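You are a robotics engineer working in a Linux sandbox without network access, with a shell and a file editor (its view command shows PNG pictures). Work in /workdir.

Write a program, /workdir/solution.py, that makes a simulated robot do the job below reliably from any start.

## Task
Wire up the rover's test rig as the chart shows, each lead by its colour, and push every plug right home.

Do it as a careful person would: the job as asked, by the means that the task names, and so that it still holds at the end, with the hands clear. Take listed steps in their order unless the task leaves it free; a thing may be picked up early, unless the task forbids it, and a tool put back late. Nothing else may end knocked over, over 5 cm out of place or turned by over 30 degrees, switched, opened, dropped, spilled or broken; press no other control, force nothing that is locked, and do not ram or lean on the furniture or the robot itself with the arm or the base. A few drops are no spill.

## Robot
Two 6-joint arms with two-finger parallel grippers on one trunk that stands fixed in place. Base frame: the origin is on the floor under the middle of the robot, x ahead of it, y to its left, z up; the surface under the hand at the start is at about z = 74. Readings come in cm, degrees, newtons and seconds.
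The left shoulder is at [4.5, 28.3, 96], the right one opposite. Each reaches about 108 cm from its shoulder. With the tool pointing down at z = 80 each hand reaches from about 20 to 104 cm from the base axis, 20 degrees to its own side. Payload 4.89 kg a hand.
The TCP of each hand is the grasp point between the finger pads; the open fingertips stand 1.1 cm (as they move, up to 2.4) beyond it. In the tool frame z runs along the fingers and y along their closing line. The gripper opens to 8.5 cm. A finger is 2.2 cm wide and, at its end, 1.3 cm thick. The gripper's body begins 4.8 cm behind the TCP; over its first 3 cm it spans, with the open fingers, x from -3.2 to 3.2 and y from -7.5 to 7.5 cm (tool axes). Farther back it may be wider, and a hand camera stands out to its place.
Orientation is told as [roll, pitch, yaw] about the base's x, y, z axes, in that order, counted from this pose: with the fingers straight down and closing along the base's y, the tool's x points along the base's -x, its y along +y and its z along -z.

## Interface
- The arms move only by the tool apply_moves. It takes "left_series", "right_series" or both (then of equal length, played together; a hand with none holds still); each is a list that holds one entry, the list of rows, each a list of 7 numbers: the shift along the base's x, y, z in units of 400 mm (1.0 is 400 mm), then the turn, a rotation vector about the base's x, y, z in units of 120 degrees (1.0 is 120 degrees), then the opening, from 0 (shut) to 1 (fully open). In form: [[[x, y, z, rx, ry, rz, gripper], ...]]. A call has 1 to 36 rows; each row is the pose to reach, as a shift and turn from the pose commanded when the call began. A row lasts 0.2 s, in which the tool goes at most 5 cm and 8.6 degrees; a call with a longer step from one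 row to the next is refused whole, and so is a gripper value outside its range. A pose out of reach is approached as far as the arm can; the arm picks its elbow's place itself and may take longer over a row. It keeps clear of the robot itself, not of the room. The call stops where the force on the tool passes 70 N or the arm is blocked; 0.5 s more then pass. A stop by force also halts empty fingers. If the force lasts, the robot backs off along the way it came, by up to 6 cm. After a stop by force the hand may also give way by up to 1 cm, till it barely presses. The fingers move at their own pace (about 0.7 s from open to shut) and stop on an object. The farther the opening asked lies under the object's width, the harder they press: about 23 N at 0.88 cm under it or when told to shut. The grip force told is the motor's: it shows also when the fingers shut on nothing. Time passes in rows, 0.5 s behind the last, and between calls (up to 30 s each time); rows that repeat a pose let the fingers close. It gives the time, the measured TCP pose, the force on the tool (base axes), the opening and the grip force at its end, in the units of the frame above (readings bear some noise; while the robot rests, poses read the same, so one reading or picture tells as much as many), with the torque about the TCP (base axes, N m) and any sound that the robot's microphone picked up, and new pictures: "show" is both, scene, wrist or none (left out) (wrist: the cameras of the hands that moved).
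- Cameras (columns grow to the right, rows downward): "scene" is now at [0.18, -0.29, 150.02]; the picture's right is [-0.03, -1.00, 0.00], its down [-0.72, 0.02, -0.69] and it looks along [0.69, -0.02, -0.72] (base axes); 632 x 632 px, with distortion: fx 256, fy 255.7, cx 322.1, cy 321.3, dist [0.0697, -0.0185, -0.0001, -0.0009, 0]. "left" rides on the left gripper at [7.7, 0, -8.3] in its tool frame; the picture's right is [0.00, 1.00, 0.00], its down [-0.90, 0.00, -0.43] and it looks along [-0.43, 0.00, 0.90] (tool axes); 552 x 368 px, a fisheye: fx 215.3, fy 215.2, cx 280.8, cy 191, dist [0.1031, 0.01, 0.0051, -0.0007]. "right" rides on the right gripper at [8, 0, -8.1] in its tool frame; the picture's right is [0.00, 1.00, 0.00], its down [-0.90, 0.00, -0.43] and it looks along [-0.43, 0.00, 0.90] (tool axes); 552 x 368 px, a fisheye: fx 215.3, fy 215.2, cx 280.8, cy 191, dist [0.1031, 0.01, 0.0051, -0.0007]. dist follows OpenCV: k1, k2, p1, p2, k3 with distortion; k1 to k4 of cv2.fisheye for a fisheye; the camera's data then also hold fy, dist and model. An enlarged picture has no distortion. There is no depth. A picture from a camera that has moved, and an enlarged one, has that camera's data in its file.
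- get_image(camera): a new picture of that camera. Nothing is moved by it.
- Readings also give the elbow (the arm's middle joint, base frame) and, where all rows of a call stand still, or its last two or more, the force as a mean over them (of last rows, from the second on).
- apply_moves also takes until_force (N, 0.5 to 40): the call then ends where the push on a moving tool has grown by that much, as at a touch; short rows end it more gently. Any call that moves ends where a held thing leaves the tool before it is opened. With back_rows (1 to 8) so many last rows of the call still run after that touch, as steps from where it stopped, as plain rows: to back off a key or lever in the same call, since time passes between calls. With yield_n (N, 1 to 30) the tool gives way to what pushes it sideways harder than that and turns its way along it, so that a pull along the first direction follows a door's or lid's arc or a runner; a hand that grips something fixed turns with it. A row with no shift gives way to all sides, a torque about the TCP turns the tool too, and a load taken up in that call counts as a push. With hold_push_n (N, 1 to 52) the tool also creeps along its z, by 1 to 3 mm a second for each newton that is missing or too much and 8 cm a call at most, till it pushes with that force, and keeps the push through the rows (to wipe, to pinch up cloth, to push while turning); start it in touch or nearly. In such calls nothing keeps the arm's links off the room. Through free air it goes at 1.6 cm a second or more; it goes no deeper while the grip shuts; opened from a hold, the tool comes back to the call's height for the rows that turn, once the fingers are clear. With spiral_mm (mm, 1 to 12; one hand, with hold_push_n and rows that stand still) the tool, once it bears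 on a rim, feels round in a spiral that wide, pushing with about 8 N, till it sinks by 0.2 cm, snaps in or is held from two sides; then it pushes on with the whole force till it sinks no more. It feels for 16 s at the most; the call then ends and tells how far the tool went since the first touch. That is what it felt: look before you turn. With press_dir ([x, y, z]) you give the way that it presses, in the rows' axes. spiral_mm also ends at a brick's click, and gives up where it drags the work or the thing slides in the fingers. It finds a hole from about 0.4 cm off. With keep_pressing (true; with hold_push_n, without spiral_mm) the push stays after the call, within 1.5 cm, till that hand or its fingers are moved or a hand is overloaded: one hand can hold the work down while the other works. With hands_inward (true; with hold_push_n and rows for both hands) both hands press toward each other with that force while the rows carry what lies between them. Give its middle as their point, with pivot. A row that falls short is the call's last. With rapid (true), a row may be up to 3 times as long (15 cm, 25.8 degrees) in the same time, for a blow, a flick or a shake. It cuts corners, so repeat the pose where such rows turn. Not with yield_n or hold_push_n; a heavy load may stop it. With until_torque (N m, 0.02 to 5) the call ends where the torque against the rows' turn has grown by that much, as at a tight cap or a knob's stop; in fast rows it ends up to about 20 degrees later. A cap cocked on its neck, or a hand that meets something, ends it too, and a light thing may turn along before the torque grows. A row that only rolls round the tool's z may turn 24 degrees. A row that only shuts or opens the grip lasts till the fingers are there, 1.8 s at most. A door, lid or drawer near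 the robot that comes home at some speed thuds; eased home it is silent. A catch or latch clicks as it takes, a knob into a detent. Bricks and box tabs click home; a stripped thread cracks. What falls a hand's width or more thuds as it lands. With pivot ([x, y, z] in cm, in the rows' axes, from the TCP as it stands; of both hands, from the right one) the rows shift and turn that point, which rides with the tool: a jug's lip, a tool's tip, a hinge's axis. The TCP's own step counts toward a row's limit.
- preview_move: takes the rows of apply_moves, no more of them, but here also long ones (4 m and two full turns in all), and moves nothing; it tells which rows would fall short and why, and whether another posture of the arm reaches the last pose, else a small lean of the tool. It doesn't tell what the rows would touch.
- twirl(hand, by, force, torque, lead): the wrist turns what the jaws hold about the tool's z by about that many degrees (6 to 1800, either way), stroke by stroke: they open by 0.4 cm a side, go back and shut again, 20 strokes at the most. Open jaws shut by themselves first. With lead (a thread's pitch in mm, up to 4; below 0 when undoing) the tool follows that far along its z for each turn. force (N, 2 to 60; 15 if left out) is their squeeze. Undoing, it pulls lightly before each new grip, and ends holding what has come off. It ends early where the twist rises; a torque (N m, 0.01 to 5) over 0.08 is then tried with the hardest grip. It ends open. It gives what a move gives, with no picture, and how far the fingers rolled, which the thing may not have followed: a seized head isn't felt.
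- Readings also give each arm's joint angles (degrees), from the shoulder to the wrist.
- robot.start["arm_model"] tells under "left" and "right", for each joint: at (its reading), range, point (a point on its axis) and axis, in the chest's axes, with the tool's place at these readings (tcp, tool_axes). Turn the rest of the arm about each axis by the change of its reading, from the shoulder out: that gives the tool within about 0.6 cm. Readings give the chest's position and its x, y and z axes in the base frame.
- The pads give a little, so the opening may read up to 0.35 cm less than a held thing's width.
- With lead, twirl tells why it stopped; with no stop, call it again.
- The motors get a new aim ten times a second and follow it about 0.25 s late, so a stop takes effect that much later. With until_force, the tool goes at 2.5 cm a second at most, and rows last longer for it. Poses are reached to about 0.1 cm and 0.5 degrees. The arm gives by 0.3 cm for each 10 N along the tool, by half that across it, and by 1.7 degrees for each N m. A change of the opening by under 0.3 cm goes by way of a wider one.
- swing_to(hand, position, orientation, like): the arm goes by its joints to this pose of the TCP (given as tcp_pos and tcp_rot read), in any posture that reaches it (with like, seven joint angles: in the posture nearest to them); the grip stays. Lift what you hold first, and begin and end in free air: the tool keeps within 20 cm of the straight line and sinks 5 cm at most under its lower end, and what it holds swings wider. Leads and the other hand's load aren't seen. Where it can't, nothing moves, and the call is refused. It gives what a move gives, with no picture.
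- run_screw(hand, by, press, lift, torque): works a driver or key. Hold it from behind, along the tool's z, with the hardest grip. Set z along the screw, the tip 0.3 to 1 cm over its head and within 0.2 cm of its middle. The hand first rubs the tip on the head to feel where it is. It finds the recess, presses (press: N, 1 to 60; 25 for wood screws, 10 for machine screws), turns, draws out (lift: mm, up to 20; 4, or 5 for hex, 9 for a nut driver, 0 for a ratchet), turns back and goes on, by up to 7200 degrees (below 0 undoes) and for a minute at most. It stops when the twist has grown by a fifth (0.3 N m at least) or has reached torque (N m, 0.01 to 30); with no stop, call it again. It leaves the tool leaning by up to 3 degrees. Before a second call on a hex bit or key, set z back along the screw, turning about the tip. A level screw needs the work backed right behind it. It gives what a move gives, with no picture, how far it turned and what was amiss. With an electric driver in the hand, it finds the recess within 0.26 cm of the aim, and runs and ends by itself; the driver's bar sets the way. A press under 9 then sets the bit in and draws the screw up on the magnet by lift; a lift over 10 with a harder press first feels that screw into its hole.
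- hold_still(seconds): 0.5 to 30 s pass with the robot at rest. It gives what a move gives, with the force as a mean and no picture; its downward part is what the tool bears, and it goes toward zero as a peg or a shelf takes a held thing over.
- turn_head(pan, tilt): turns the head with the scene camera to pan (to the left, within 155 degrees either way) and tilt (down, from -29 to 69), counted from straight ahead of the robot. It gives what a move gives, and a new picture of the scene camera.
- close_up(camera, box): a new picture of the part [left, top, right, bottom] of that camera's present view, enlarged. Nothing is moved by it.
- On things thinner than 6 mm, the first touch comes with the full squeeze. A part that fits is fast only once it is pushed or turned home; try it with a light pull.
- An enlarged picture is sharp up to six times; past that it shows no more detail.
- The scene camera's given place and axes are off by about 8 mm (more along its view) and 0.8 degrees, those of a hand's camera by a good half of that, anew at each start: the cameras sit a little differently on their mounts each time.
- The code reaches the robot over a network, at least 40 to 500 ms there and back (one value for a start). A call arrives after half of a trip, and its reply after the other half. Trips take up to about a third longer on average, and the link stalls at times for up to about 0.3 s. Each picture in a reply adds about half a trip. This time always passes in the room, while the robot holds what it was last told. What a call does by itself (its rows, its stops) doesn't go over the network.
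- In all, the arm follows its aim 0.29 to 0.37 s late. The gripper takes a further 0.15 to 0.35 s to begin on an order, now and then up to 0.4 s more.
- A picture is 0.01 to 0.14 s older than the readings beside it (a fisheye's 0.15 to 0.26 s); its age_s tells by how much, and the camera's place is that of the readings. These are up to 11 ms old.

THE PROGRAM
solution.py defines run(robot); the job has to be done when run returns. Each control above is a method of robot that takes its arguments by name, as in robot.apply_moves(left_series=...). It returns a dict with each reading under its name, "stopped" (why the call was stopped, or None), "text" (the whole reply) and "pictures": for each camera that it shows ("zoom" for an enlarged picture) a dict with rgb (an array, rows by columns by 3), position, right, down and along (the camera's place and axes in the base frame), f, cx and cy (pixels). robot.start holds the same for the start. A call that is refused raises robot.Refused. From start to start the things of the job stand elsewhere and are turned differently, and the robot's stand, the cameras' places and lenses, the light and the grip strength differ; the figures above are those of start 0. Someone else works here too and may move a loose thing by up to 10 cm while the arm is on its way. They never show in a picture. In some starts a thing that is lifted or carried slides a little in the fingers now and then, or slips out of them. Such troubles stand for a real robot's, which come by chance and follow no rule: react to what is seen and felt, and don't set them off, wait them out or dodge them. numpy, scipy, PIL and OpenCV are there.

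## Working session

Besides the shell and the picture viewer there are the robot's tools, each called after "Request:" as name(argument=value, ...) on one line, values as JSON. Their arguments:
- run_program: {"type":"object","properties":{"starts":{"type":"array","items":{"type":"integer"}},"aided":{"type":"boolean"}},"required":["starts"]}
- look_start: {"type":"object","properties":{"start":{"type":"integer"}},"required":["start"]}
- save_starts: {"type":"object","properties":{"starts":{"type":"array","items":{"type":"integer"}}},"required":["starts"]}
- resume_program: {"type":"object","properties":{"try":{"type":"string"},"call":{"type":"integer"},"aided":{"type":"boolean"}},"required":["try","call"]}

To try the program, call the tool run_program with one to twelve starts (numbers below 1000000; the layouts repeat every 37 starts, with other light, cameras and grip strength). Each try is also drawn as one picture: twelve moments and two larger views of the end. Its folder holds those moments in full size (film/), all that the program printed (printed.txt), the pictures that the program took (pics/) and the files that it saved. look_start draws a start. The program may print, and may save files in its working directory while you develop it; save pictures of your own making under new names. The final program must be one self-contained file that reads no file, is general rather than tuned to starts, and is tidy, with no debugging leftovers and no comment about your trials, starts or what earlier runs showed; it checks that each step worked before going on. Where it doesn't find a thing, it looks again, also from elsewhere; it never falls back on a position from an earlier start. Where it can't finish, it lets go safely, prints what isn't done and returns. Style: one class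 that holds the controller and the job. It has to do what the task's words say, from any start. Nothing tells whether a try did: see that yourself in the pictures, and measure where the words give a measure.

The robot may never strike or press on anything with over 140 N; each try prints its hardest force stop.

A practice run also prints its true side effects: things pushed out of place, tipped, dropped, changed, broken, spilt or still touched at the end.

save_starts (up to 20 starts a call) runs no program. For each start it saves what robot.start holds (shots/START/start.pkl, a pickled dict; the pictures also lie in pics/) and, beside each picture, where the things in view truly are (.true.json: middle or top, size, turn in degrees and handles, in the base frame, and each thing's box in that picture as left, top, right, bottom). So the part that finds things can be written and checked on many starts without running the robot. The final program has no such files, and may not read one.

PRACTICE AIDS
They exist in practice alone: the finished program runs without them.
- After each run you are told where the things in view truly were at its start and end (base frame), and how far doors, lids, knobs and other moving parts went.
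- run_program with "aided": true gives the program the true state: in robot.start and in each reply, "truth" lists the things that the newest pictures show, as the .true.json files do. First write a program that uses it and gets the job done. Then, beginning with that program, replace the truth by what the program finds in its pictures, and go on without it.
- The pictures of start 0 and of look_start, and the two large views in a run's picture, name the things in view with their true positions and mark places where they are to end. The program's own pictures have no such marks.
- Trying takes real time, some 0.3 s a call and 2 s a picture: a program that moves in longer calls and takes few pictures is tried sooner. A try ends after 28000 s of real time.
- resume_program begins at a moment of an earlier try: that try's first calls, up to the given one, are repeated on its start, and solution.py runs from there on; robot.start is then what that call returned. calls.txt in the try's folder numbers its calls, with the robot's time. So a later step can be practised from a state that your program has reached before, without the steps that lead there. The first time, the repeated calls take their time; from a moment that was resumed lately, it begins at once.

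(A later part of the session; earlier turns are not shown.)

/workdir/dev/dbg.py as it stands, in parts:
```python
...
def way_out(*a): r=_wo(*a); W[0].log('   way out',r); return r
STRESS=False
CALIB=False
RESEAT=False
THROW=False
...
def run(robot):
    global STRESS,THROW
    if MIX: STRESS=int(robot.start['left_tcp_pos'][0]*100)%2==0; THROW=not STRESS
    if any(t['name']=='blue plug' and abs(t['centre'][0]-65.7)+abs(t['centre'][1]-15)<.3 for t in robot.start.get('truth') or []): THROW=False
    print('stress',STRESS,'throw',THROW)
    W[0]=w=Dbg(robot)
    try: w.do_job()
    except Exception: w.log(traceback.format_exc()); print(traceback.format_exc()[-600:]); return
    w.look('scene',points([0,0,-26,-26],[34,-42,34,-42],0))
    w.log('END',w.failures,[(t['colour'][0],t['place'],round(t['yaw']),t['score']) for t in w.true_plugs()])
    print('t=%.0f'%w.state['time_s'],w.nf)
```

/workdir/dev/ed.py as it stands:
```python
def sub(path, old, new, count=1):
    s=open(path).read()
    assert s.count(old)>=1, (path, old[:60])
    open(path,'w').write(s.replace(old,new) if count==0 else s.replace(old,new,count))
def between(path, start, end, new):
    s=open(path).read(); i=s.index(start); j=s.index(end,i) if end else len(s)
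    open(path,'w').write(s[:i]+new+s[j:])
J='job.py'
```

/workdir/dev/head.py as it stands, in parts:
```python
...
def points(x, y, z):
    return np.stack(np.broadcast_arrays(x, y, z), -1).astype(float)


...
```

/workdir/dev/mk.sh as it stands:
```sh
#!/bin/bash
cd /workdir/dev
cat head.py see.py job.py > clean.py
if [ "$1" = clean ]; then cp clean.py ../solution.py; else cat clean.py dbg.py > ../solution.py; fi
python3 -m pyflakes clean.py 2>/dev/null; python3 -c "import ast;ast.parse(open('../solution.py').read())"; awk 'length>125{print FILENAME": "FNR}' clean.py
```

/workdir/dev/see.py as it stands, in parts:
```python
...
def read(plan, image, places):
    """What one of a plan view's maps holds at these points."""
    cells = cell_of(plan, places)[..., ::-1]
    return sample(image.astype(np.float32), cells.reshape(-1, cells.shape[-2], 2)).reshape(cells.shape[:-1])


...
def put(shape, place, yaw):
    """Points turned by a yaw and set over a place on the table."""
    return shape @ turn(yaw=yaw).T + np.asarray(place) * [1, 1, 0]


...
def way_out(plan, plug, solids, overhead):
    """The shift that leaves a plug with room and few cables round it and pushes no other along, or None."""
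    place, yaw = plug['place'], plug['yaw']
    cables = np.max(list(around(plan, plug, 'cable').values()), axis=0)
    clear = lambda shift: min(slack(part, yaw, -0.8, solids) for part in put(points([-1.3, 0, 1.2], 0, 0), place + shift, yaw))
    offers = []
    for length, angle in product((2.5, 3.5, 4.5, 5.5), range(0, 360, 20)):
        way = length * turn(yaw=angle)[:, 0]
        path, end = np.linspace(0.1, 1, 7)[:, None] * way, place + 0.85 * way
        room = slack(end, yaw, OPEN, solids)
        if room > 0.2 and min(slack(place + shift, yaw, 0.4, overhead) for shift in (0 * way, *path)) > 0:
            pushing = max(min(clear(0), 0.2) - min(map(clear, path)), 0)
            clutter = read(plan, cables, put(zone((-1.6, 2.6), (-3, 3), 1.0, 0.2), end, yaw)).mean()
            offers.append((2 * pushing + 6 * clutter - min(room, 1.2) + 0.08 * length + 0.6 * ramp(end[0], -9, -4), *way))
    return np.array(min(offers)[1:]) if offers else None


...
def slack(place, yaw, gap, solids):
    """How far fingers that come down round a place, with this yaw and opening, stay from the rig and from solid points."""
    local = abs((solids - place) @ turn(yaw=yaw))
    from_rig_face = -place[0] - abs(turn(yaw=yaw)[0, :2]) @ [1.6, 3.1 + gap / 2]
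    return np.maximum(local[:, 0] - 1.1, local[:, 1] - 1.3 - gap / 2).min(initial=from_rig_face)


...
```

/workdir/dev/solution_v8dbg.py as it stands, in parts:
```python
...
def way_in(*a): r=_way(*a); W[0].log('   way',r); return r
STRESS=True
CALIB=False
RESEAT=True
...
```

View /workdir/dev/o.png

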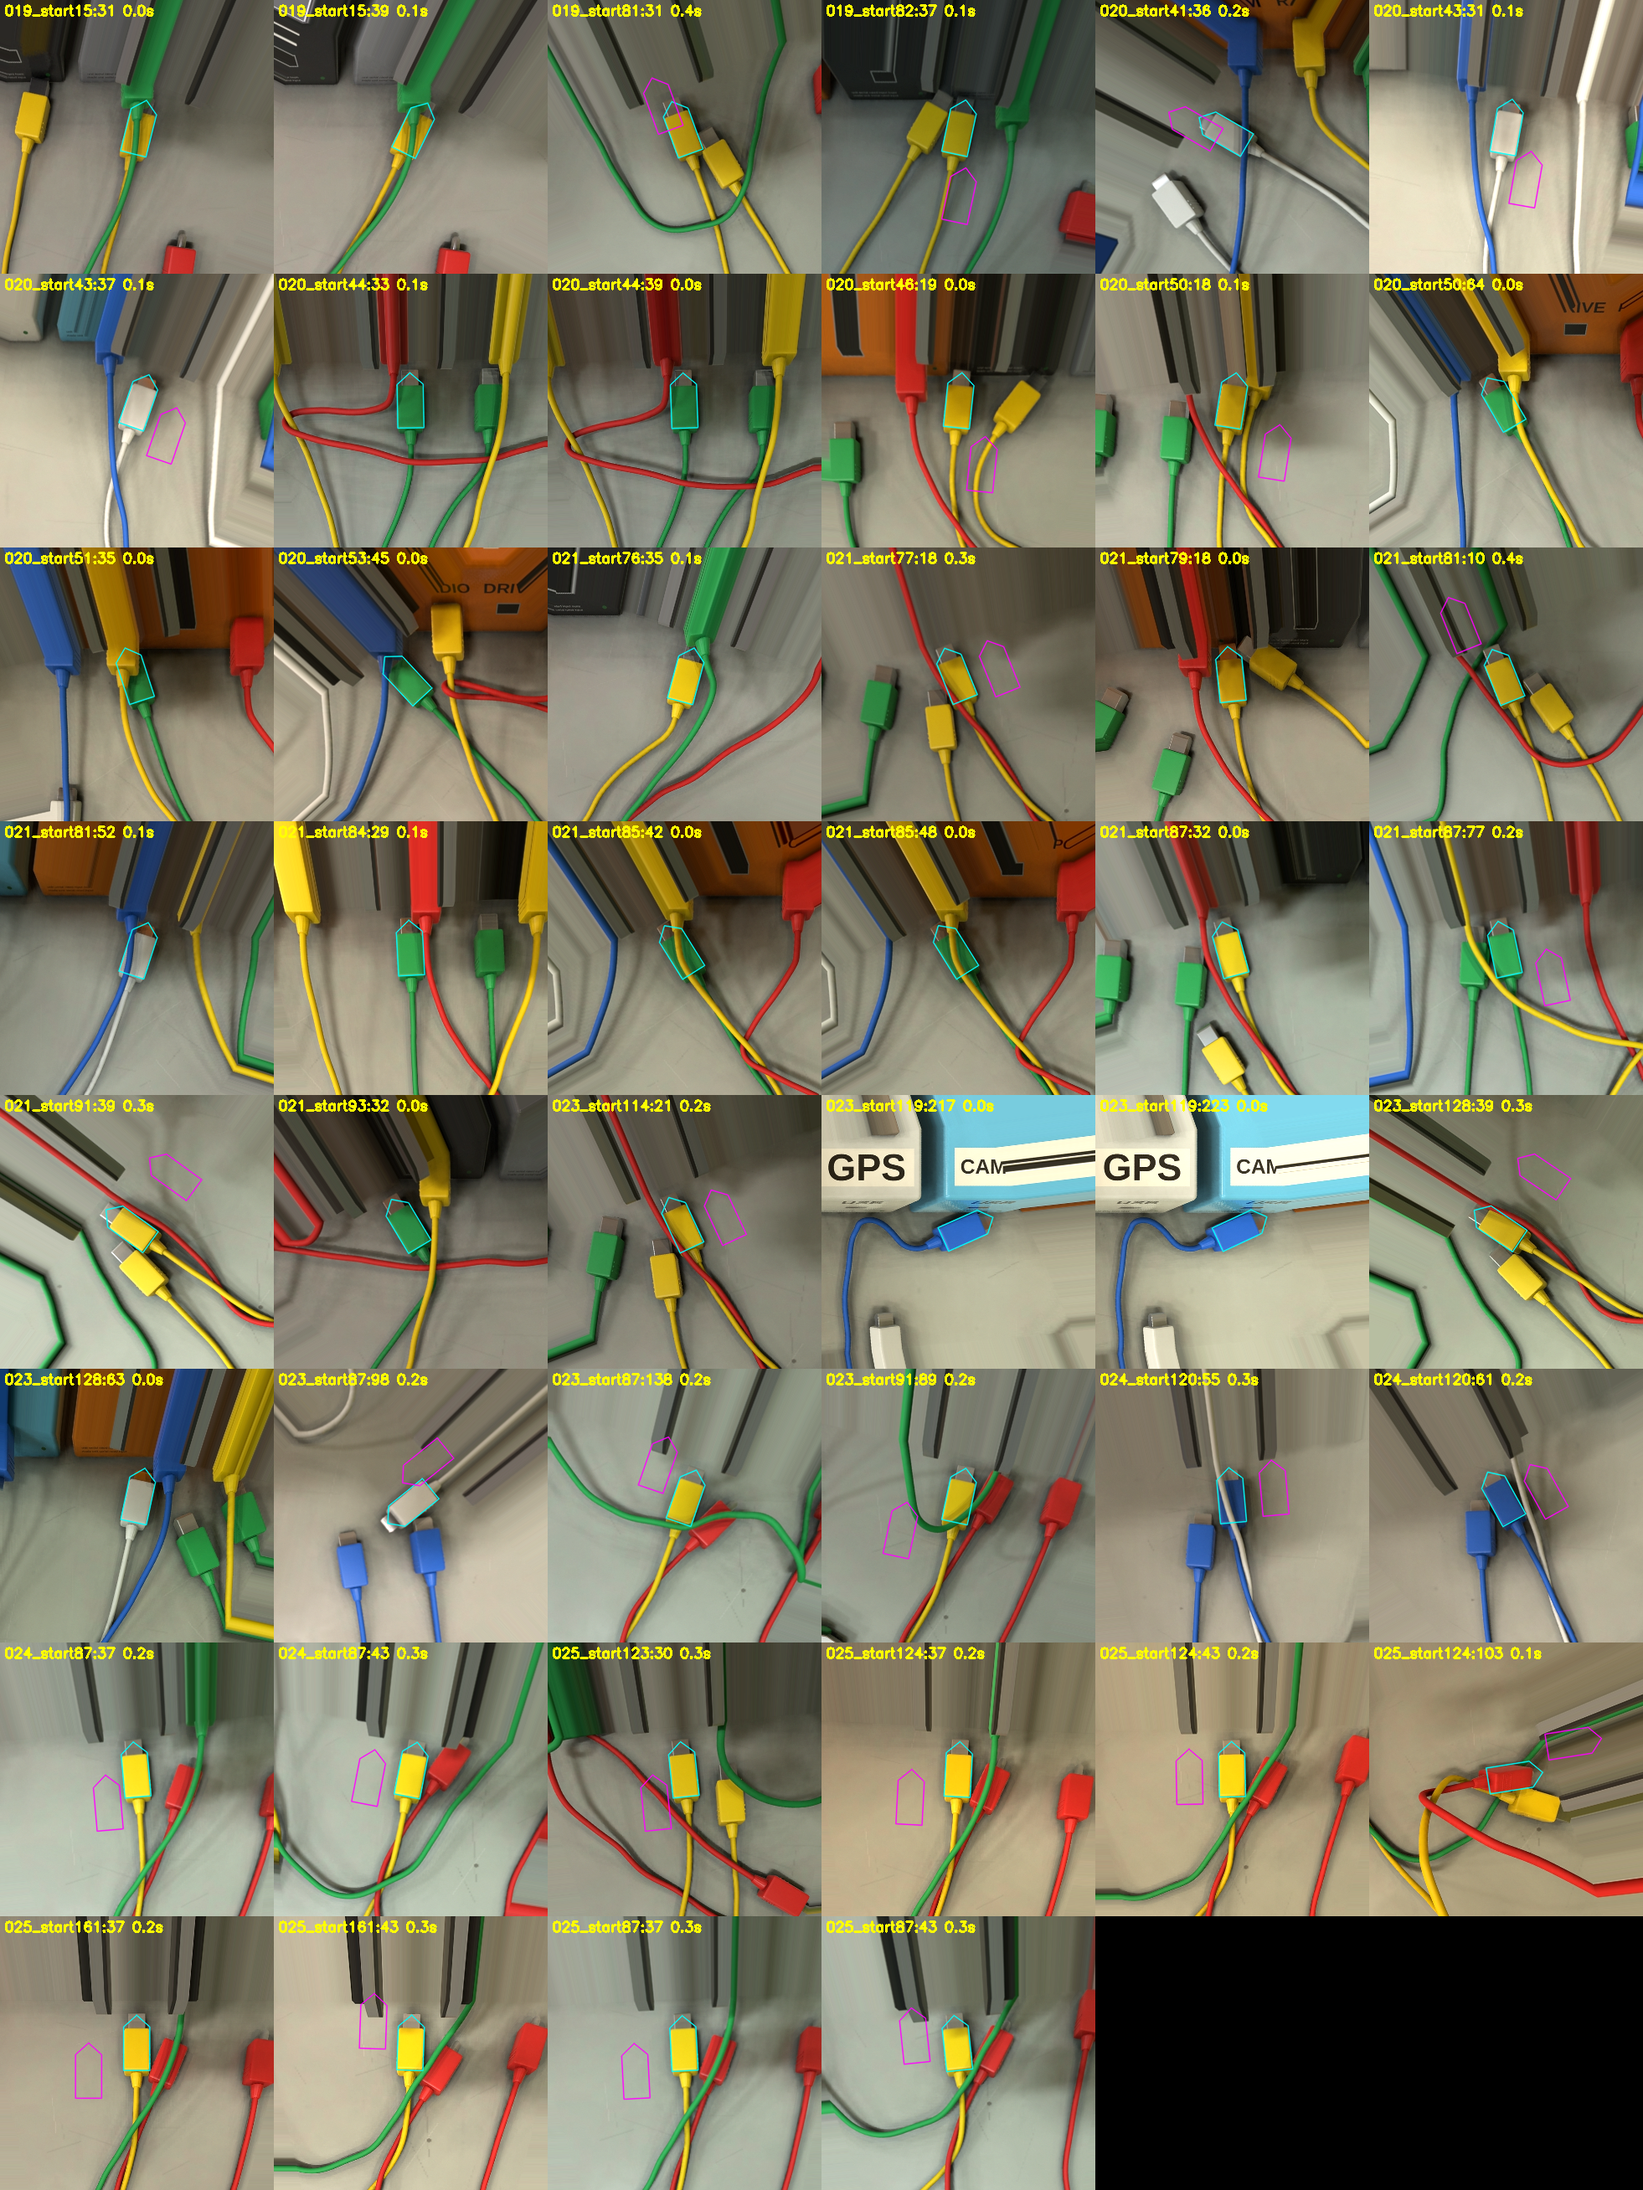

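```bash
cd /workdir/dev; cat > e41.py <<'EOF'
exec(open('ed.py').read())
sub('see.py','''    clear = lambda shift: min(slack(part, yaw, -0.8, solids) for part in put(points([-1.3, 0, 1.2], 0, 0), place + shift, yaw))
''','''    parts = put(points([-1.3, 0, 1.2], 0, 0), place, yaw)
    clear = lambda shift: min(slack(part + shift, yaw, -0.8, solids) for part in parts)
''')
sub('dbg.py',"or []): THROW=False","or []): THROW=STRESS=False")
sub('dbg.py',"STRESS=False\nCALIB","STRESS=True\nCALIB")
EOF
python3 e41.py; ./mk.sh; tail -18 dbg.py
```

```text
_wo=way_out
def way_out(*a): r=_wo(*a); W[0].log('   way out',r); return r
STRESS=True
CALIB=False
RESEAT=False
THROW=False
MIX=False
def run(robot):
    global STRESS,THROW
    if MIX: STRESS=int(robot.start['left_tcp_pos'][0]*100)%2==0; THROW=not STRESS
    if any(t['name']=='blue plug' and abs(t['centre'][0]-65.7)+abs(t['centre'][1]-15)<.3 for t in robot.start.get('truth') or []): THROW=STRESS=False
    print('stress',STRESS,'throw',THROW)
    W[0]=w=Dbg(robot)
    try: w.do_job()
    except Exception: w.log(traceback.format_exc()); print(traceback.format_exc()[-600:]); return
    w.look('scene',points([0,0,-26,-26],[34,-42,34,-42],0))
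    w.log('END',w.failures,[(t['colour'][0],t['place'],round(t['yaw']),t['score']) for t in w.true_plugs()])
    print('t=%.0f'%w.state['time_s'],w.nf)
```

Request:
run_program(starts=[124,87,161,198,77,81,91,82,43,46,120,123], aided=true)

```text
start 124: the program ran to its end; ended at 1451 s after 607 calls; force stops 0; side effects: none; picture: runs/027_start124/film.png
truly, at the start (base frame, cm): white lead middle [62.9, 10.7, 74.3]; white plug middle [75.6, 13.4, 74.6], turned -97.0 degrees; white plug middle [74.9, 7.8, 74.6], turned -97.0 degrees; blue lead middle [53.9, 10.2, 74.2]; blue plug middle [65.7, 15.0, 74.6], turned -80.0 degrees; blue plug middle [66.6, 9.5, 74.6], turned -80.0 degrees; yellow lead middle [66.9, -15.9, 74.4]; yellow plug middle [77.8, -10.0, 74.6], turned -75.0 degrees; yellow plug middle [79.9, -14.0, 74.6], turned -74.0 degrees; green lead middle [64.7, -0.8, 74.3]; green plug middle [77.6, 0.9, 74.6], turned -95.0 degrees; green plug middle [77.1, -4.7, 74.6], turned -95.0 degrees; red lead middle [66.3, -21.5, 74.3]; red plug middle [79.1, -21.6, 74.6], turned -102.0 degrees; red plug middle [77.8, -27.0, 74.6], turned -103.0 degrees
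truly, at the end (base frame, cm): white lead middle [71.0, 15.6, 75.4]; white plug middle [83.0, 24.0, 76.8], turned -90.0 degrees; white plug middle [82.9, 9.1, 76.8], turned -90.0 degrees; blue lead middle [70.8, 11.6, 75.3]; blue plug middle [82.9, 16.0, 76.8], turned -90.0 degrees; blue plug middle [82.9, 5.3, 76.8], turned -90.0 degrees; yellow lead middle [69.7, -7.6, 74.9]; yellow plug middle [83.1, 1.5, 76.8], turned -90.0 degrees; yellow plug middle [74.1, -3.7, 74.6], turned -41.0 degrees; green lead middle [71.4, -10.6, 75.4]; green plug middle [83.2, -2.3, 76.8], turned -90.0 degrees; green plug middle [83.1, -21.0, 76.8], turned -90.0 degrees; red lead middle [71.9, -17.0, 75.4]; red plug middle [83.0, -6.1, 76.8], turned -90.0 degrees; red plug middle [83.0, -29.0, 76.8], turned -90.0 degrees
stress False throw False
Not done: yellow lead in RADIO unit
t=1451 ['RADIO unit', 'RADIO unit', 'RADIO unit', 'RADIO unit', 'RADIO unit', 'RADIO unit', 'RADIO unit', 'RADIO unit', 'RADIO unit', 'RADIO unit', 'RADIO unit', 'RADIO unit', 'POWER']

start 87: the program ran to its end; ended at 1329 s after 550 calls; force stops 0; side effects: none; picture: runs/027_start87/film.png
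truly, at the start (base frame, cm): white lead middle [62.9, 10.7, 74.3]; white plug middle [75.6, 13.4, 74.6], turned -97.0 degrees; white plug middle [74.9, 7.8, 74.6], turned -97.0 degrees; blue lead middle [53.9, 10.2, 74.2]; blue plug middle [65.7, 15.0, 74.6], turned -80.0 degrees; blue plug middle [66.6, 9.5, 74.6], turned -80.0 degrees; yellow lead middle [66.9, -15.9, 74.4]; yellow plug middle [77.8, -10.0, 74.6], turned -75.0 degrees; yellow plug middle [79.9, -14.0, 74.6], turned -74.0 degrees; green lead middle [64.7, -0.8, 74.3]; green plug middle [77.6, 0.9, 74.6], turned -95.0 degrees; green plug middle [77.1, -4.7, 74.6], turned -95.0 degrees; red lead middle [66.3, -21.5, 74.3]; red plug middle [79.1, -21.6, 74.6], turned -102.0 degrees; red plug middle [77.8, -27.0, 74.6], turned -103.0 degrees
truly, at the end (base frame, cm): white lead middle [71.0, 15.7, 75.4]; white plug middle [82.9, 24.0, 76.8], turned -90.0 degrees; white plug middle [82.9, 9.1, 76.8], turned -90.0 degrees; blue lead middle [70.8, 11.5, 75.3]; blue plug middle [82.9, 16.0, 76.8], turned -90.0 degrees; blue plug middle [82.9, 5.3, 76.8], turned -90.0 degrees; yellow lead middle [71.9, -8.8, 75.4]; yellow plug middle [83.1, 1.5, 76.8], turned -90.0 degrees; yellow plug middle [83.1, -13.0, 76.8], turned -90.0 degrees; green lead middle [71.3, -11.6, 75.3]; green plug middle [83.1, -2.3, 76.8], turned -90.0 degrees; green plug middle [83.1, -21.0, 76.8], turned -90.0 degrees; red lead middle [71.9, -17.3, 75.4]; red plug middle [83.0, -6.1, 76.8], turned -90.0 degrees; red plug middle [83.0, -29.0, 76.8], turned -90.0 degrees
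stress False throw False
All ten plugs are home.
t=1329 ['RADIO unit', 'RADIO unit', 'RADIO unit', 'RADIO unit', 'RADIO unit', 'RADIO unit', 'RADIO unit']

start 161: the program ran to its end; ended at 1297 s after 561 calls; force stops 0; side effects: none; picture: runs/027_start161/film.png
truly, at the start (base frame, cm): white lead middle [62.9, 10.7, 74.3]; white plug middle [75.6, 13.4, 74.6], turned -97.0 degrees; white plug middle [74.9, 7.8, 74.6], turned -97.0 degrees; blue lead middle [53.9, 10.2, 74.2]; blue plug middle [65.7, 15.0, 74.6], turned -80.0 degrees; blue plug middle [66.6, 9.5, 74.6], turned -80.0 degrees; yellow lead middle [66.9, -15.9, 74.4]; yellow plug middle [77.8, -10.0, 74.6], turned -75.0 degrees; yellow plug middle [79.9, -14.0, 74.6], turned -74.0 degrees; green lead middle [64.7, -0.8, 74.3]; green plug middle [77.6, 0.9, 74.6], turned -95.0 degrees; green plug middle [77.1, -4.7, 74.6], turned -95.0 degrees; red lead middle [66.3, -21.5, 74.3]; red plug middle [79.1, -21.6, 74.6], turned -102.0 degrees; red plug middle [77.8, -27.0, 74.6], turned -103.0 degrees
truly, at the end (base frame, cm): white lead middle [71.0, 15.6, 75.4]; white plug middle [82.9, 24.0, 76.8], turned -90.0 degrees; white plug middle [83.0, 9.1, 76.8], turned -90.0 degrees; blue lead middle [70.8, 11.6, 75.3]; blue plug middle [82.9, 16.0, 76.8], turned -90.0 degrees; blue plug middle [82.9, 5.3, 76.8], turned -90.0 degrees; yellow lead middle [71.9, -8.9, 75.4]; yellow plug middle [83.1, 1.5, 76.8], turned -90.0 degrees; yellow plug middle [83.1, -13.0, 76.8], turned -90.0 degrees; green lead middle [71.3, -11.6, 75.4]; green plug middle [83.1, -2.3, 76.8], turned -90.0 degrees; green plug middle [83.1, -21.0, 76.8], turned -90.0 degrees; red lead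 middle [71.9, -17.3, 75.4]; red plug middle [83.0, -6.1, 76.8], turned -90.0 degrees; red plug middle [83.0, -29.0, 76.8], turned -90.0 degrees
stress False throw False
All ten plugs are home.
t=1296 ['RADIO unit', 'RADIO unit', 'RADIO unit', 'RADIO unit', 'RADIO unit', 'RADIO unit', 'RADIO unit']

start 198: the program ran to its end; ended at 1758 s after 792 calls; force stops 1, the hardest at 70 N; side effects: none; picture: runs/027_start198/film.png
truly, at the start (base frame, cm): white lead middle [62.9, 10.7, 74.3]; white plug middle [75.6, 13.4, 74.6], turned -97.0 degrees; white plug middle [74.9, 7.8, 74.6], turned -97.0 degrees; blue lead middle [53.9, 10.2, 74.2]; blue plug middle [65.7, 15.0, 74.6], turned -80.0 degrees; blue plug middle [66.6, 9.5, 74.6], turned -80.0 degrees; yellow lead middle [66.9, -15.9, 74.4]; yellow plug middle [77.8, -10.0, 74.6], turned -75.0 degrees; yellow plug middle [79.9, -14.0, 74.6], turned -74.0 degrees; green lead middle [64.7, -0.8, 74.3]; green plug middle [77.6, 0.9, 74.6], turned -95.0 degrees; green plug middle [77.1, -4.7, 74.6], turned -95.0 degrees; red lead middle [66.3, -21.5, 74.3]; red plug middle [79.1, -21.6, 74.6], turned -102.0 degrees; red plug middle [77.8, -27.0, 74.6], turned -103.0 degrees
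truly, at the end (base frame, cm): white lead middle [71.0, 15.6, 75.4]; white plug middle [83.0, 24.0, 76.8], turned -90.0 degrees; white plug middle [82.9, 9.1, 76.8], turned -90.0 degrees; blue lead middle [70.7, 11.2, 75.3]; blue plug middle [82.9, 16.0, 76.8], turned -90.0 degrees; blue plug middle [82.9, 5.3, 76.8], turned -90.0 degrees; yellow lead middle [70.5, -8.5, 75.0]; yellow plug middle [83.1, 1.5, 76.8], turned -90.0 degrees; yellow plug middle [77.0, -22.6, 74.7], turned -140.0 degrees; green lead middle [71.5, -10.7, 75.0]; green plug middle [83.1, -2.3, 76.8], turned -90.0 degrees; green plug middle [83.1, -21.0, 76.8], turned -90.0 degrees; red lead middle [75.2, -15.8, 75.7]; red plug middle [83.0, -6.1, 76.8], turned -90.0 degrees; red plug middle [83.0, -29.0, 76.8], turned -90.0 degrees
stress False throw False
Not done: yellow lead in RADIO unit
t=1758 ['RADIO unit', 'RADIO unit', 'RADIO unit', 'RADIO unit', 'RADIO unit', 'RADIO unit', 'RADIO unit', 'RADIO unit', 'RADIO unit', 'RADIO unit', 'RADIO unit', 'POWER', 'POWER', 'POWER', 'POWER', 'POWER', 'POWER', 'POWER', 'POWER', 'POWER']

start 77: the program ran to its end; ended at 1211 s after 575 calls; force stops 0; side effects: none; picture: runs/027_start77/film.png
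truly, at the start (base frame, cm): white lead middle [59.9, 9.5, 74.4]; white plug middle [72.3, 7.0, 74.6], turned -111.0 degrees; white plug middle [70.3, 1.9, 74.6], turned -113.0 degrees; blue lead middle [59.4, 17.3, 74.4]; blue plug middle [72.0, 19.6, 74.6], turned -91.0 degrees; blue plug middle [71.6, 14.2, 74.6], turned -95.0 degrees; yellow lead middle [55.3, -21.8, 74.3]; yellow plug middle [66.5, -15.0, 74.6], turned -75.0 degrees; yellow plug middle [68.0, -20.7, 74.7], turned -71.0 degrees; green lead middle [57.3, -3.2, 74.3]; green plug middle [70.2, -2.9, 74.6], turned -101.0 degrees; green plug middle [69.1, -8.4, 74.6], turned -101.0 degrees; red lead middle [60.5, -26.6, 74.4]; red plug middle [72.2, -31.9, 74.6], turned -121.0 degrees; red plug middle [68.7, -36.3, 74.6], turned -126.0 degrees
truly, at the end (base frame, cm): white lead middle [66.0, 11.8, 75.3]; white plug middle [77.9, 19.0, 76.8], turned -90.0 degrees; white plug middle [77.9, 4.1, 76.8], turned -90.0 degrees; blue lead middle [65.7, 5.9, 75.4]; blue plug middle [77.9, 11.0, 76.8], turned -90.0 degrees; blue plug middle [77.9, 0.3, 76.8], turned -90.0 degrees; yellow lead middle [66.5, -13.2, 75.3]; yellow plug middle [78.1, -3.5, 76.7], turned -90.0 degrees; yellow plug middle [78.1, -18.0, 76.8], turned -90.0 degrees; green lead middle [66.4, -15.5, 75.6]; green plug middle [78.1, -7.3, 76.8], turned -90.0 degrees; green plug middle [78.1, -26.0, 76.8], turned -91.0 degrees; red lead middle [67.0, -22.5, 75.2]; red plug middle [78.0, -11.1, 76.7], turned -90.0 degrees; red plug middle [78.0, -34.0, 76.8], turned -90.0 degrees
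stress True throw False
Not done: yellow lead in RADIO
t=1211 ['RADIO unit', 'RADIO unit', 'RADIO unit']

start 81: the program ran to its end; ended at 1064 s after 550 calls; force stops 0; side effects: none; picture: runs/027_start81/film.png
truly, at the start (base frame, cm): white lead middle [71.2, 21.1, 74.3]; white plug middle [83.9, 20.9, 74.6], turned -103.0 degrees; white plug middle [82.6, 15.5, 74.6], turned -103.0 degrees; blue lead middle [63.0, 25.7, 74.4]; blue plug middle [75.8, 25.7, 74.6], turned -103.0 degrees; blue plug middle [74.5, 20.2, 74.6], turned -104.0 degrees; yellow lead middle [63.0, -8.5, 74.3]; yellow plug middle [75.6, -2.3, 74.6], turned -67.0 degrees; yellow plug middle [73.4, -5.7, 74.6], turned -52.0 degrees; green lead middle [72.6, 3.3, 74.3]; green plug middle [84.4, 2.9, 74.6], turned -89.0 degrees; green plug middle [84.5, -2.7, 74.6], turned -89.0 degrees; red lead middle [72.1, -15.8, 74.3]; red plug middle [84.8, -14.1, 74.6], turned -95.0 degrees; red plug middle [84.1, -19.5, 74.6], turned -100.0 degrees
truly, at the end (base frame, cm): white lead middle [76.0, 25.6, 75.4]; white plug middle [87.9, 34.0, 76.8], turned -90.0 degrees; white plug middle [87.9, 19.1, 76.8], turned -90.0 degrees; blue lead middle [76.1, 23.2, 75.2]; blue plug middle [87.9, 26.0, 76.8], turned -90.0 degrees; blue plug middle [87.9, 15.3, 76.7], turned -90.0 degrees; yellow lead middle [77.1, 0.8, 75.3]; yellow plug middle [88.1, 11.5, 76.8], turned -90.0 degrees; yellow plug middle [88.1, -3.0, 76.8], turned -90.0 degrees; green lead middle [76.6, -0.6, 75.4]; green plug middle [88.1, 7.7, 76.8], turned -90.0 degrees; green plug middle [88.1, -11.0, 76.8], turned -90.0 degrees; red lead middle [79.8, -3.7, 75.7]; red plug middle [88.0, 3.9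, 76.8], turned -90.0 degrees; red plug middle [88.0, -19.0, 76.8], turned -90.0 degrees
stress True throw False
All ten plugs are home.
t=1064 ['RADIO', 'DRIVE']

start 91: the program ran to its end; ended at 1701 s after 725 calls; force stops 0; side effects: none; picture: runs/027_start91/film.png
truly, at the start (base frame, cm): white lead middle [59.7, 13.1, 74.3]; white plug middle [71.1, 18.9, 74.6], turned -76.0 degrees; white plug middle [72.5, 13.5, 74.6], turned -76.0 degrees; blue lead middle [62.7, 33.1, 74.3]; blue plug middle [75.3, 34.7, 74.6], turned -96.0 degrees; blue plug middle [74.8, 29.1, 74.6], turned -96.0 degrees; yellow lead middle [56.1, -8.5, 74.4]; yellow plug middle [68.7, -5.6, 74.6], turned -87.0 degrees; yellow plug middle [68.7, -11.0, 74.7], turned -92.0 degrees; green lead middle [62.1, 0.0, 74.3]; green plug middle [72.5, 7.7, 74.6], turned -66.0 degrees; green plug middle [74.8, 2.6, 74.6], turned -66.0 degrees; red lead middle [60.8, -15.5, 74.4]; red plug middle [73.3, -15.5, 74.6], turned -100.0 degrees; red plug middle [72.5, -21.1, 74.6], turned -101.0 degrees
truly, at the end (base frame, cm): white lead middle [65.9, 21.3, 75.5]; white plug middle [77.9, 29.0, 76.8], turned -90.0 degrees; white plug middle [77.9, 14.1, 76.8], turned -90.0 degrees; blue lead middle [65.8, 16.5, 75.3]; blue plug middle [78.0, 21.0, 76.8], turned -90.0 degrees; blue plug middle [78.0, 10.3, 76.8], turned -90.0 degrees; yellow lead middle [70.0, -4.0, 76.4]; yellow plug middle [78.1, 6.5, 76.8], turned 90.0 degrees; yellow plug middle [78.1, -8.0, 76.8], turned 90.0 degrees; green lead middle [66.3, -6.5, 75.6]; green plug middle [78.1, 2.7, 76.8], turned -90.0 degrees; green plug middle [78.1, -16.0, 76.8], turned -90.0 degrees; red lead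 middle [67.4, -12.3, 75.6]; red plug middle [78.0, -1.1, 76.8], turned -90.0 degrees; red plug middle [78.0, -24.0, 76.8], turned -90.0 degrees
stress True throw False
All ten plugs are home.
t=1700 ['RADIO unit', 'RADIO unit', 'RADIO unit', 'RADIO unit', 'RADIO unit', 'RADIO', 'DRIVER unit', 'DRIVER unit', 'DRIVER unit']

start 82: the program ran to its end; ended at 968 s after 499 calls; force stops 0; side effects: none; picture: runs/027_start82/film.png
truly, at the start (base frame, cm): white lead middle [60.3, 21.9, 74.3]; white plug middle [73.1, 22.1, 74.6], turned -101.0 degrees; white plug middle [72.0, 16.6, 74.6], turned -101.0 degrees; blue lead middle [60.9, 33.6, 74.3]; blue plug middle [73.6, 32.1, 74.6], turned -109.0 degrees; blue plug middle [71.8, 26.8, 74.6], turned -109.0 degrees; yellow lead middle [62.0, 2.3, 74.3]; yellow plug middle [74.5, -1.1, 74.6], turned -118.0 degrees; yellow plug middle [71.9, -6.1, 74.6], turned -118.0 degrees; green lead middle [59.2, 10.7, 74.3]; green plug middle [72.2, 10.3, 74.6], turned -104.0 degrees; green plug middle [70.8, 4.9, 74.6], turned -104.0 degrees; red lead middle [58.3, -15.6, 74.3]; red plug middle [71.1, -16.4, 74.6], turned -106.0 degrees; red plug middle [69.5, -21.8, 74.6], turned -106.0 degrees
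truly, at the end (base frame, cm): white lead middle [66.0, 26.3, 75.4]; white plug middle [78.0, 34.0, 76.8], turned -90.0 degrees; white plug middle [77.9, 19.1, 76.8], turned -90.0 degrees; blue lead middle [65.8, 21.4, 75.2]; blue plug middle [77.9, 26.0, 76.8], turned -90.0 degrees; blue plug middle [77.9, 15.3, 76.8], turned -90.0 degrees; yellow lead middle [66.7, 1.3, 75.3]; yellow plug middle [78.1, 11.5, 76.8], turned -90.0 degrees; yellow plug middle [78.1, -3.0, 76.8], turned -90.0 degrees; green lead middle [66.4, -0.9, 75.4]; green plug middle [78.1, 7.7, 76.8], turned -90.0 degrees; green plug middle [78.1, -11.0, 76.8], turned -90.0 degrees; red lead middle [68.1, -4.7, 75.7]; red plug middle [78.0, 3.9, 76.8], turned -90.0 degrees; red plug middle [78.0, -19.0, 76.8], turned -90.0 degrees
stress True throw False
All ten plugs are home.
t=967 ['DRIVE']

start 43: the program ran to its end; ended at 1012 s after 486 calls; force stops 0; side effects: none; picture: runs/027_start43/film.png
truly, at the start (base frame, cm): white lead middle [56.6, 2.1, 74.3]; white plug middle [69.2, 3.6, 74.6], turned -96.0 degrees; white plug middle [68.6, -1.9, 74.6], turned -96.0 degrees; blue lead middle [55.0, 16.1, 74.3]; blue plug middle [67.7, 14.4, 74.6], turned -110.0 degrees; blue plug middle [65.8, 9.2, 74.6], turned -110.0 degrees; yellow lead middle [54.3, -26.0, 74.3]; yellow plug middle [66.6, -22.1, 74.6], turned -85.0 degrees; yellow plug middle [67.1, -27.7, 74.6], turned -85.0 degrees; green lead middle [56.7, -10.1, 74.3]; green plug middle [69.0, -6.1, 74.6], turned -84.0 degrees; green plug middle [69.6, -11.6, 74.6], turned -84.0 degrees; red lead middle [57.2, -40.1, 74.3]; red plug middle [69.5, -36.9, 74.6], turned -88.0 degrees; red plug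 middle [69.7, -42.5, 74.6], turned -88.0 degrees
truly, at the end (base frame, cm): white lead middle [60.9, 6.4, 75.5]; white plug middle [72.9, 14.0, 76.8], turned -90.0 degrees; white plug middle [72.9, -0.9, 76.8], turned -90.0 degrees; blue lead middle [60.8, 1.6, 75.2]; blue plug middle [73.0, 6.0, 76.8], turned -90.0 degrees; blue plug middle [72.9, -4.7, 76.8], turned -90.0 degrees; yellow lead middle [61.5, -18.2, 75.4]; yellow plug middle [73.1, -8.5, 76.8], turned -90.0 degrees; yellow plug middle [73.1, -23.0, 76.8], turned -90.0 degrees; green lead middle [61.4, -20.5, 75.5]; green plug middle [73.1, -12.3, 76.8], turned -90.0 degrees; green plug middle [73.1, -31.0, 76.8], turned -90.0 degrees; red lead middle [61.9, -27.2, 75.2]; red plug middle [73.0, -16.1, 76.8], turned -90.0 degrees; red plug middle [73.0, -39.0, 76.8], turned -90.0 degrees
stress True throw False
All ten plugs are home.
t=1012 ['GPS unit', 'GPS unit', 'GPS unit', 'DRIVE']

start 46: the program ran to its end; ended at 981 s after 479 calls; force stops 0; side effects: none; picture: runs/027_start46/film.png
truly, at the start (base frame, cm): white lead middle [61.4, 18.9, 74.4]; white plug middle [73.9, 15.0, 74.6], turned -118.0 degrees; white plug middle [70.4, 10.4, 74.6], turned -117.0 degrees; blue lead middle [57.4, 23.4, 74.3]; blue plug middle [69.8, 26.8, 74.6], turned -87.0 degrees; blue plug middle [69.9, 21.8, 74.7], turned -85.0 degrees; yellow lead middle [66.7, -8.3, 74.3]; yellow plug middle [79.0, -4.4, 74.6], turned -85.0 degrees; yellow plug middle [79.5, -10.0, 74.6], turned -85.0 degrees; green lead middle [66.0, 4.2, 74.3]; green plug middle [78.2, 9.5, 74.6], turned -89.0 degrees; green plug middle [78.3, 3.9, 74.6], turned -89.0 degrees; red lead middle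 [57.2, -24.8, 74.3]; red plug middle [69.0, -19.8, 74.6], turned -80.0 degrees; red plug middle [70.0, -25.3, 74.6], turned -80.0 degrees
truly, at the end (base frame, cm): white lead middle [71.0, 21.7, 75.4]; white plug middle [82.9, 29.0, 76.8], turned -90.0 degrees; white plug middle [82.9, 14.1, 76.8], turned -90.0 degrees; blue lead middle [70.8, 16.3, 75.1]; blue plug middle [82.9, 21.0, 76.8], turned -90.0 degrees; blue plug middle [82.9, 10.3, 76.8], turned -90.0 degrees; yellow lead middle [71.9, -3.7, 75.5]; yellow plug middle [83.1, 6.5, 76.8], turned -90.0 degrees; yellow plug middle [83.2, -8.0, 76.8], turned -90.0 degrees; green lead middle [71.5, -6.5, 75.5]; green plug middle [83.2, 2.7, 76.8], turned -90.0 degrees; green plug middle [83.1, -16.0, 76.8], turned -90.0 degrees; red lead middle [71.9, -12.3, 75.1]; red plug middle [83.0, -1.1, 76.7], turned -90.0 degrees; red plug middle [83.0, -24.0, 76.8], turned -90.0 degrees
stress True throw False
All ten plugs are home.
t=981 ['RADIO', 'RADIO', 'RADIO']

start 120: the program ran to its end; ended at 1031 s after 461 calls; force stops 0; side effects: none; picture: runs/027_start120/film.png
truly, at the start (base frame, cm): white lead middle [61.4, 18.9, 74.4]; white plug middle [73.9, 15.0, 74.6], turned -118.0 degrees; white plug middle [70.4, 10.4, 74.6], turned -117.0 degrees; blue lead middle [57.4, 23.4, 74.3]; blue plug middle [69.8, 26.8, 74.6], turned -87.0 degrees; blue plug middle [69.9, 21.8, 74.7], turned -85.0 degrees; yellow lead middle [66.7, -8.3, 74.3]; yellow plug middle [79.0, -4.4, 74.6], turned -85.0 degrees; yellow plug middle [79.5, -10.0, 74.6], turned -85.0 degrees; green lead middle [66.0, 4.2, 74.3]; green plug middle [78.2, 9.5, 74.6], turned -89.0 degrees; green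 plug middle [78.3, 3.9, 74.6], turned -89.0 degrees; red lead middle [57.2, -24.8, 74.3]; red plug middle [69.0, -19.8, 74.6], turned -80.0 degrees; red plug middle [70.0, -25.3, 74.6], turned -80.0 degrees
truly, at the end (base frame, cm): white lead middle [71.0, 21.8, 75.4]; white plug middle [82.9, 29.0, 76.8], turned -90.0 degrees; white plug middle [82.9, 14.1, 76.8], turned -90.0 degrees; blue lead middle [70.8, 16.1, 75.1]; blue plug middle [82.9, 21.0, 76.8], turned -90.0 degrees; blue plug middle [82.9, 10.3, 76.8], turned -90.0 degrees; yellow lead middle [71.8, -3.7, 75.5]; yellow plug middle [83.1, 6.5, 76.8], turned -90.0 degrees; yellow plug middle [83.1, -8.0, 76.8], turned -90.0 degrees; green lead middle [71.6, -6.5, 75.6]; green plug middle [83.1, 2.7, 76.8], turned -90.0 degrees; green plug middle [83.1, -16.0, 76.8], turned -90.0 degrees; red lead middle [71.9, -12.2, 75.2]; red plug middle [83.0, -1.1, 76.8], turned -90.0 degrees; red plug middle [83.0, -24.0, 76.8], turned -90.0 degrees
stress True throw False
All ten plugs are home.
t=1030 []

start 123: the program ran to its end; ended at 1058 s after 455 calls; force stops 0; side effects: none; picture: runs/027_start123/film.png
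truly, at the start (base frame, cm): white lead middle [57.0, -2.4, 74.3]; white plug middle [66.4, 6.5, 74.6], turned -59.0 degrees; white plug middle [68.8, 1.4, 74.6], turned -61.0 degrees; blue lead middle [54.5, 19.6, 74.3]; blue plug middle [67.2, 20.1, 74.6], turned -100.0 degrees; blue plug middle [66.2, 14.6, 74.6], turned -100.0 degrees; yellow lead middle [56.8, -23.6, 74.4]; yellow plug middle [67.1, -15.8, 74.6], turned -68.0 degrees; yellow plug middle [69.3, -20.8, 74.6], turned -70.0 degrees; green lead middle [60.1, -9.5, 74.4]; green plug middle [72.0, -4.0, 74.6], turned -73.0 degrees; green plug middle [72.8, -9.5, 74.6], turned -80.0 degrees; red lead middle [56.3, -27.5, 74.5]; red plug middle [69.1, -28.4, 74.6], turned -106.0 degrees; red plug middle [67.3, -33.8, 74.6], turned -102.0 degrees
truly, at the end (base frame, cm): white lead middle [65.9, 11.3, 75.4]; white plug middle [77.9, 19.0, 76.8], turned -90.0 degrees; white plug middle [77.9, 4.1, 76.8], turned -90.0 degrees; blue lead middle [65.8, 6.6, 75.3]; blue plug middle [77.9, 11.0, 76.8], turned -90.0 degrees; blue plug middle [78.0, 0.3, 76.8], turned -90.0 degrees; yellow lead middle [66.6, -13.3, 75.2]; yellow plug middle [78.1, -3.5, 76.8], turned -90.0 degrees; yellow plug middle [78.2, -18.0, 76.8], turned -90.0 degrees; green lead middle [66.4, -15.7, 75.5]; green plug middle [78.1, -7.3, 76.8], turned -90.0 degrees; green plug middle [78.1, -26.0, 76.8], turned -90.0 degrees; red lead middle [66.9, -23.0, 75.3]; red plug middle [78.0, -11.1, 76.7], turned -90.0 degrees; red plug middle [78.0, -34.0, 76.8], turned -90.0 degrees
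stress True throw False
All ten plugs are home.
t=1057 []
```

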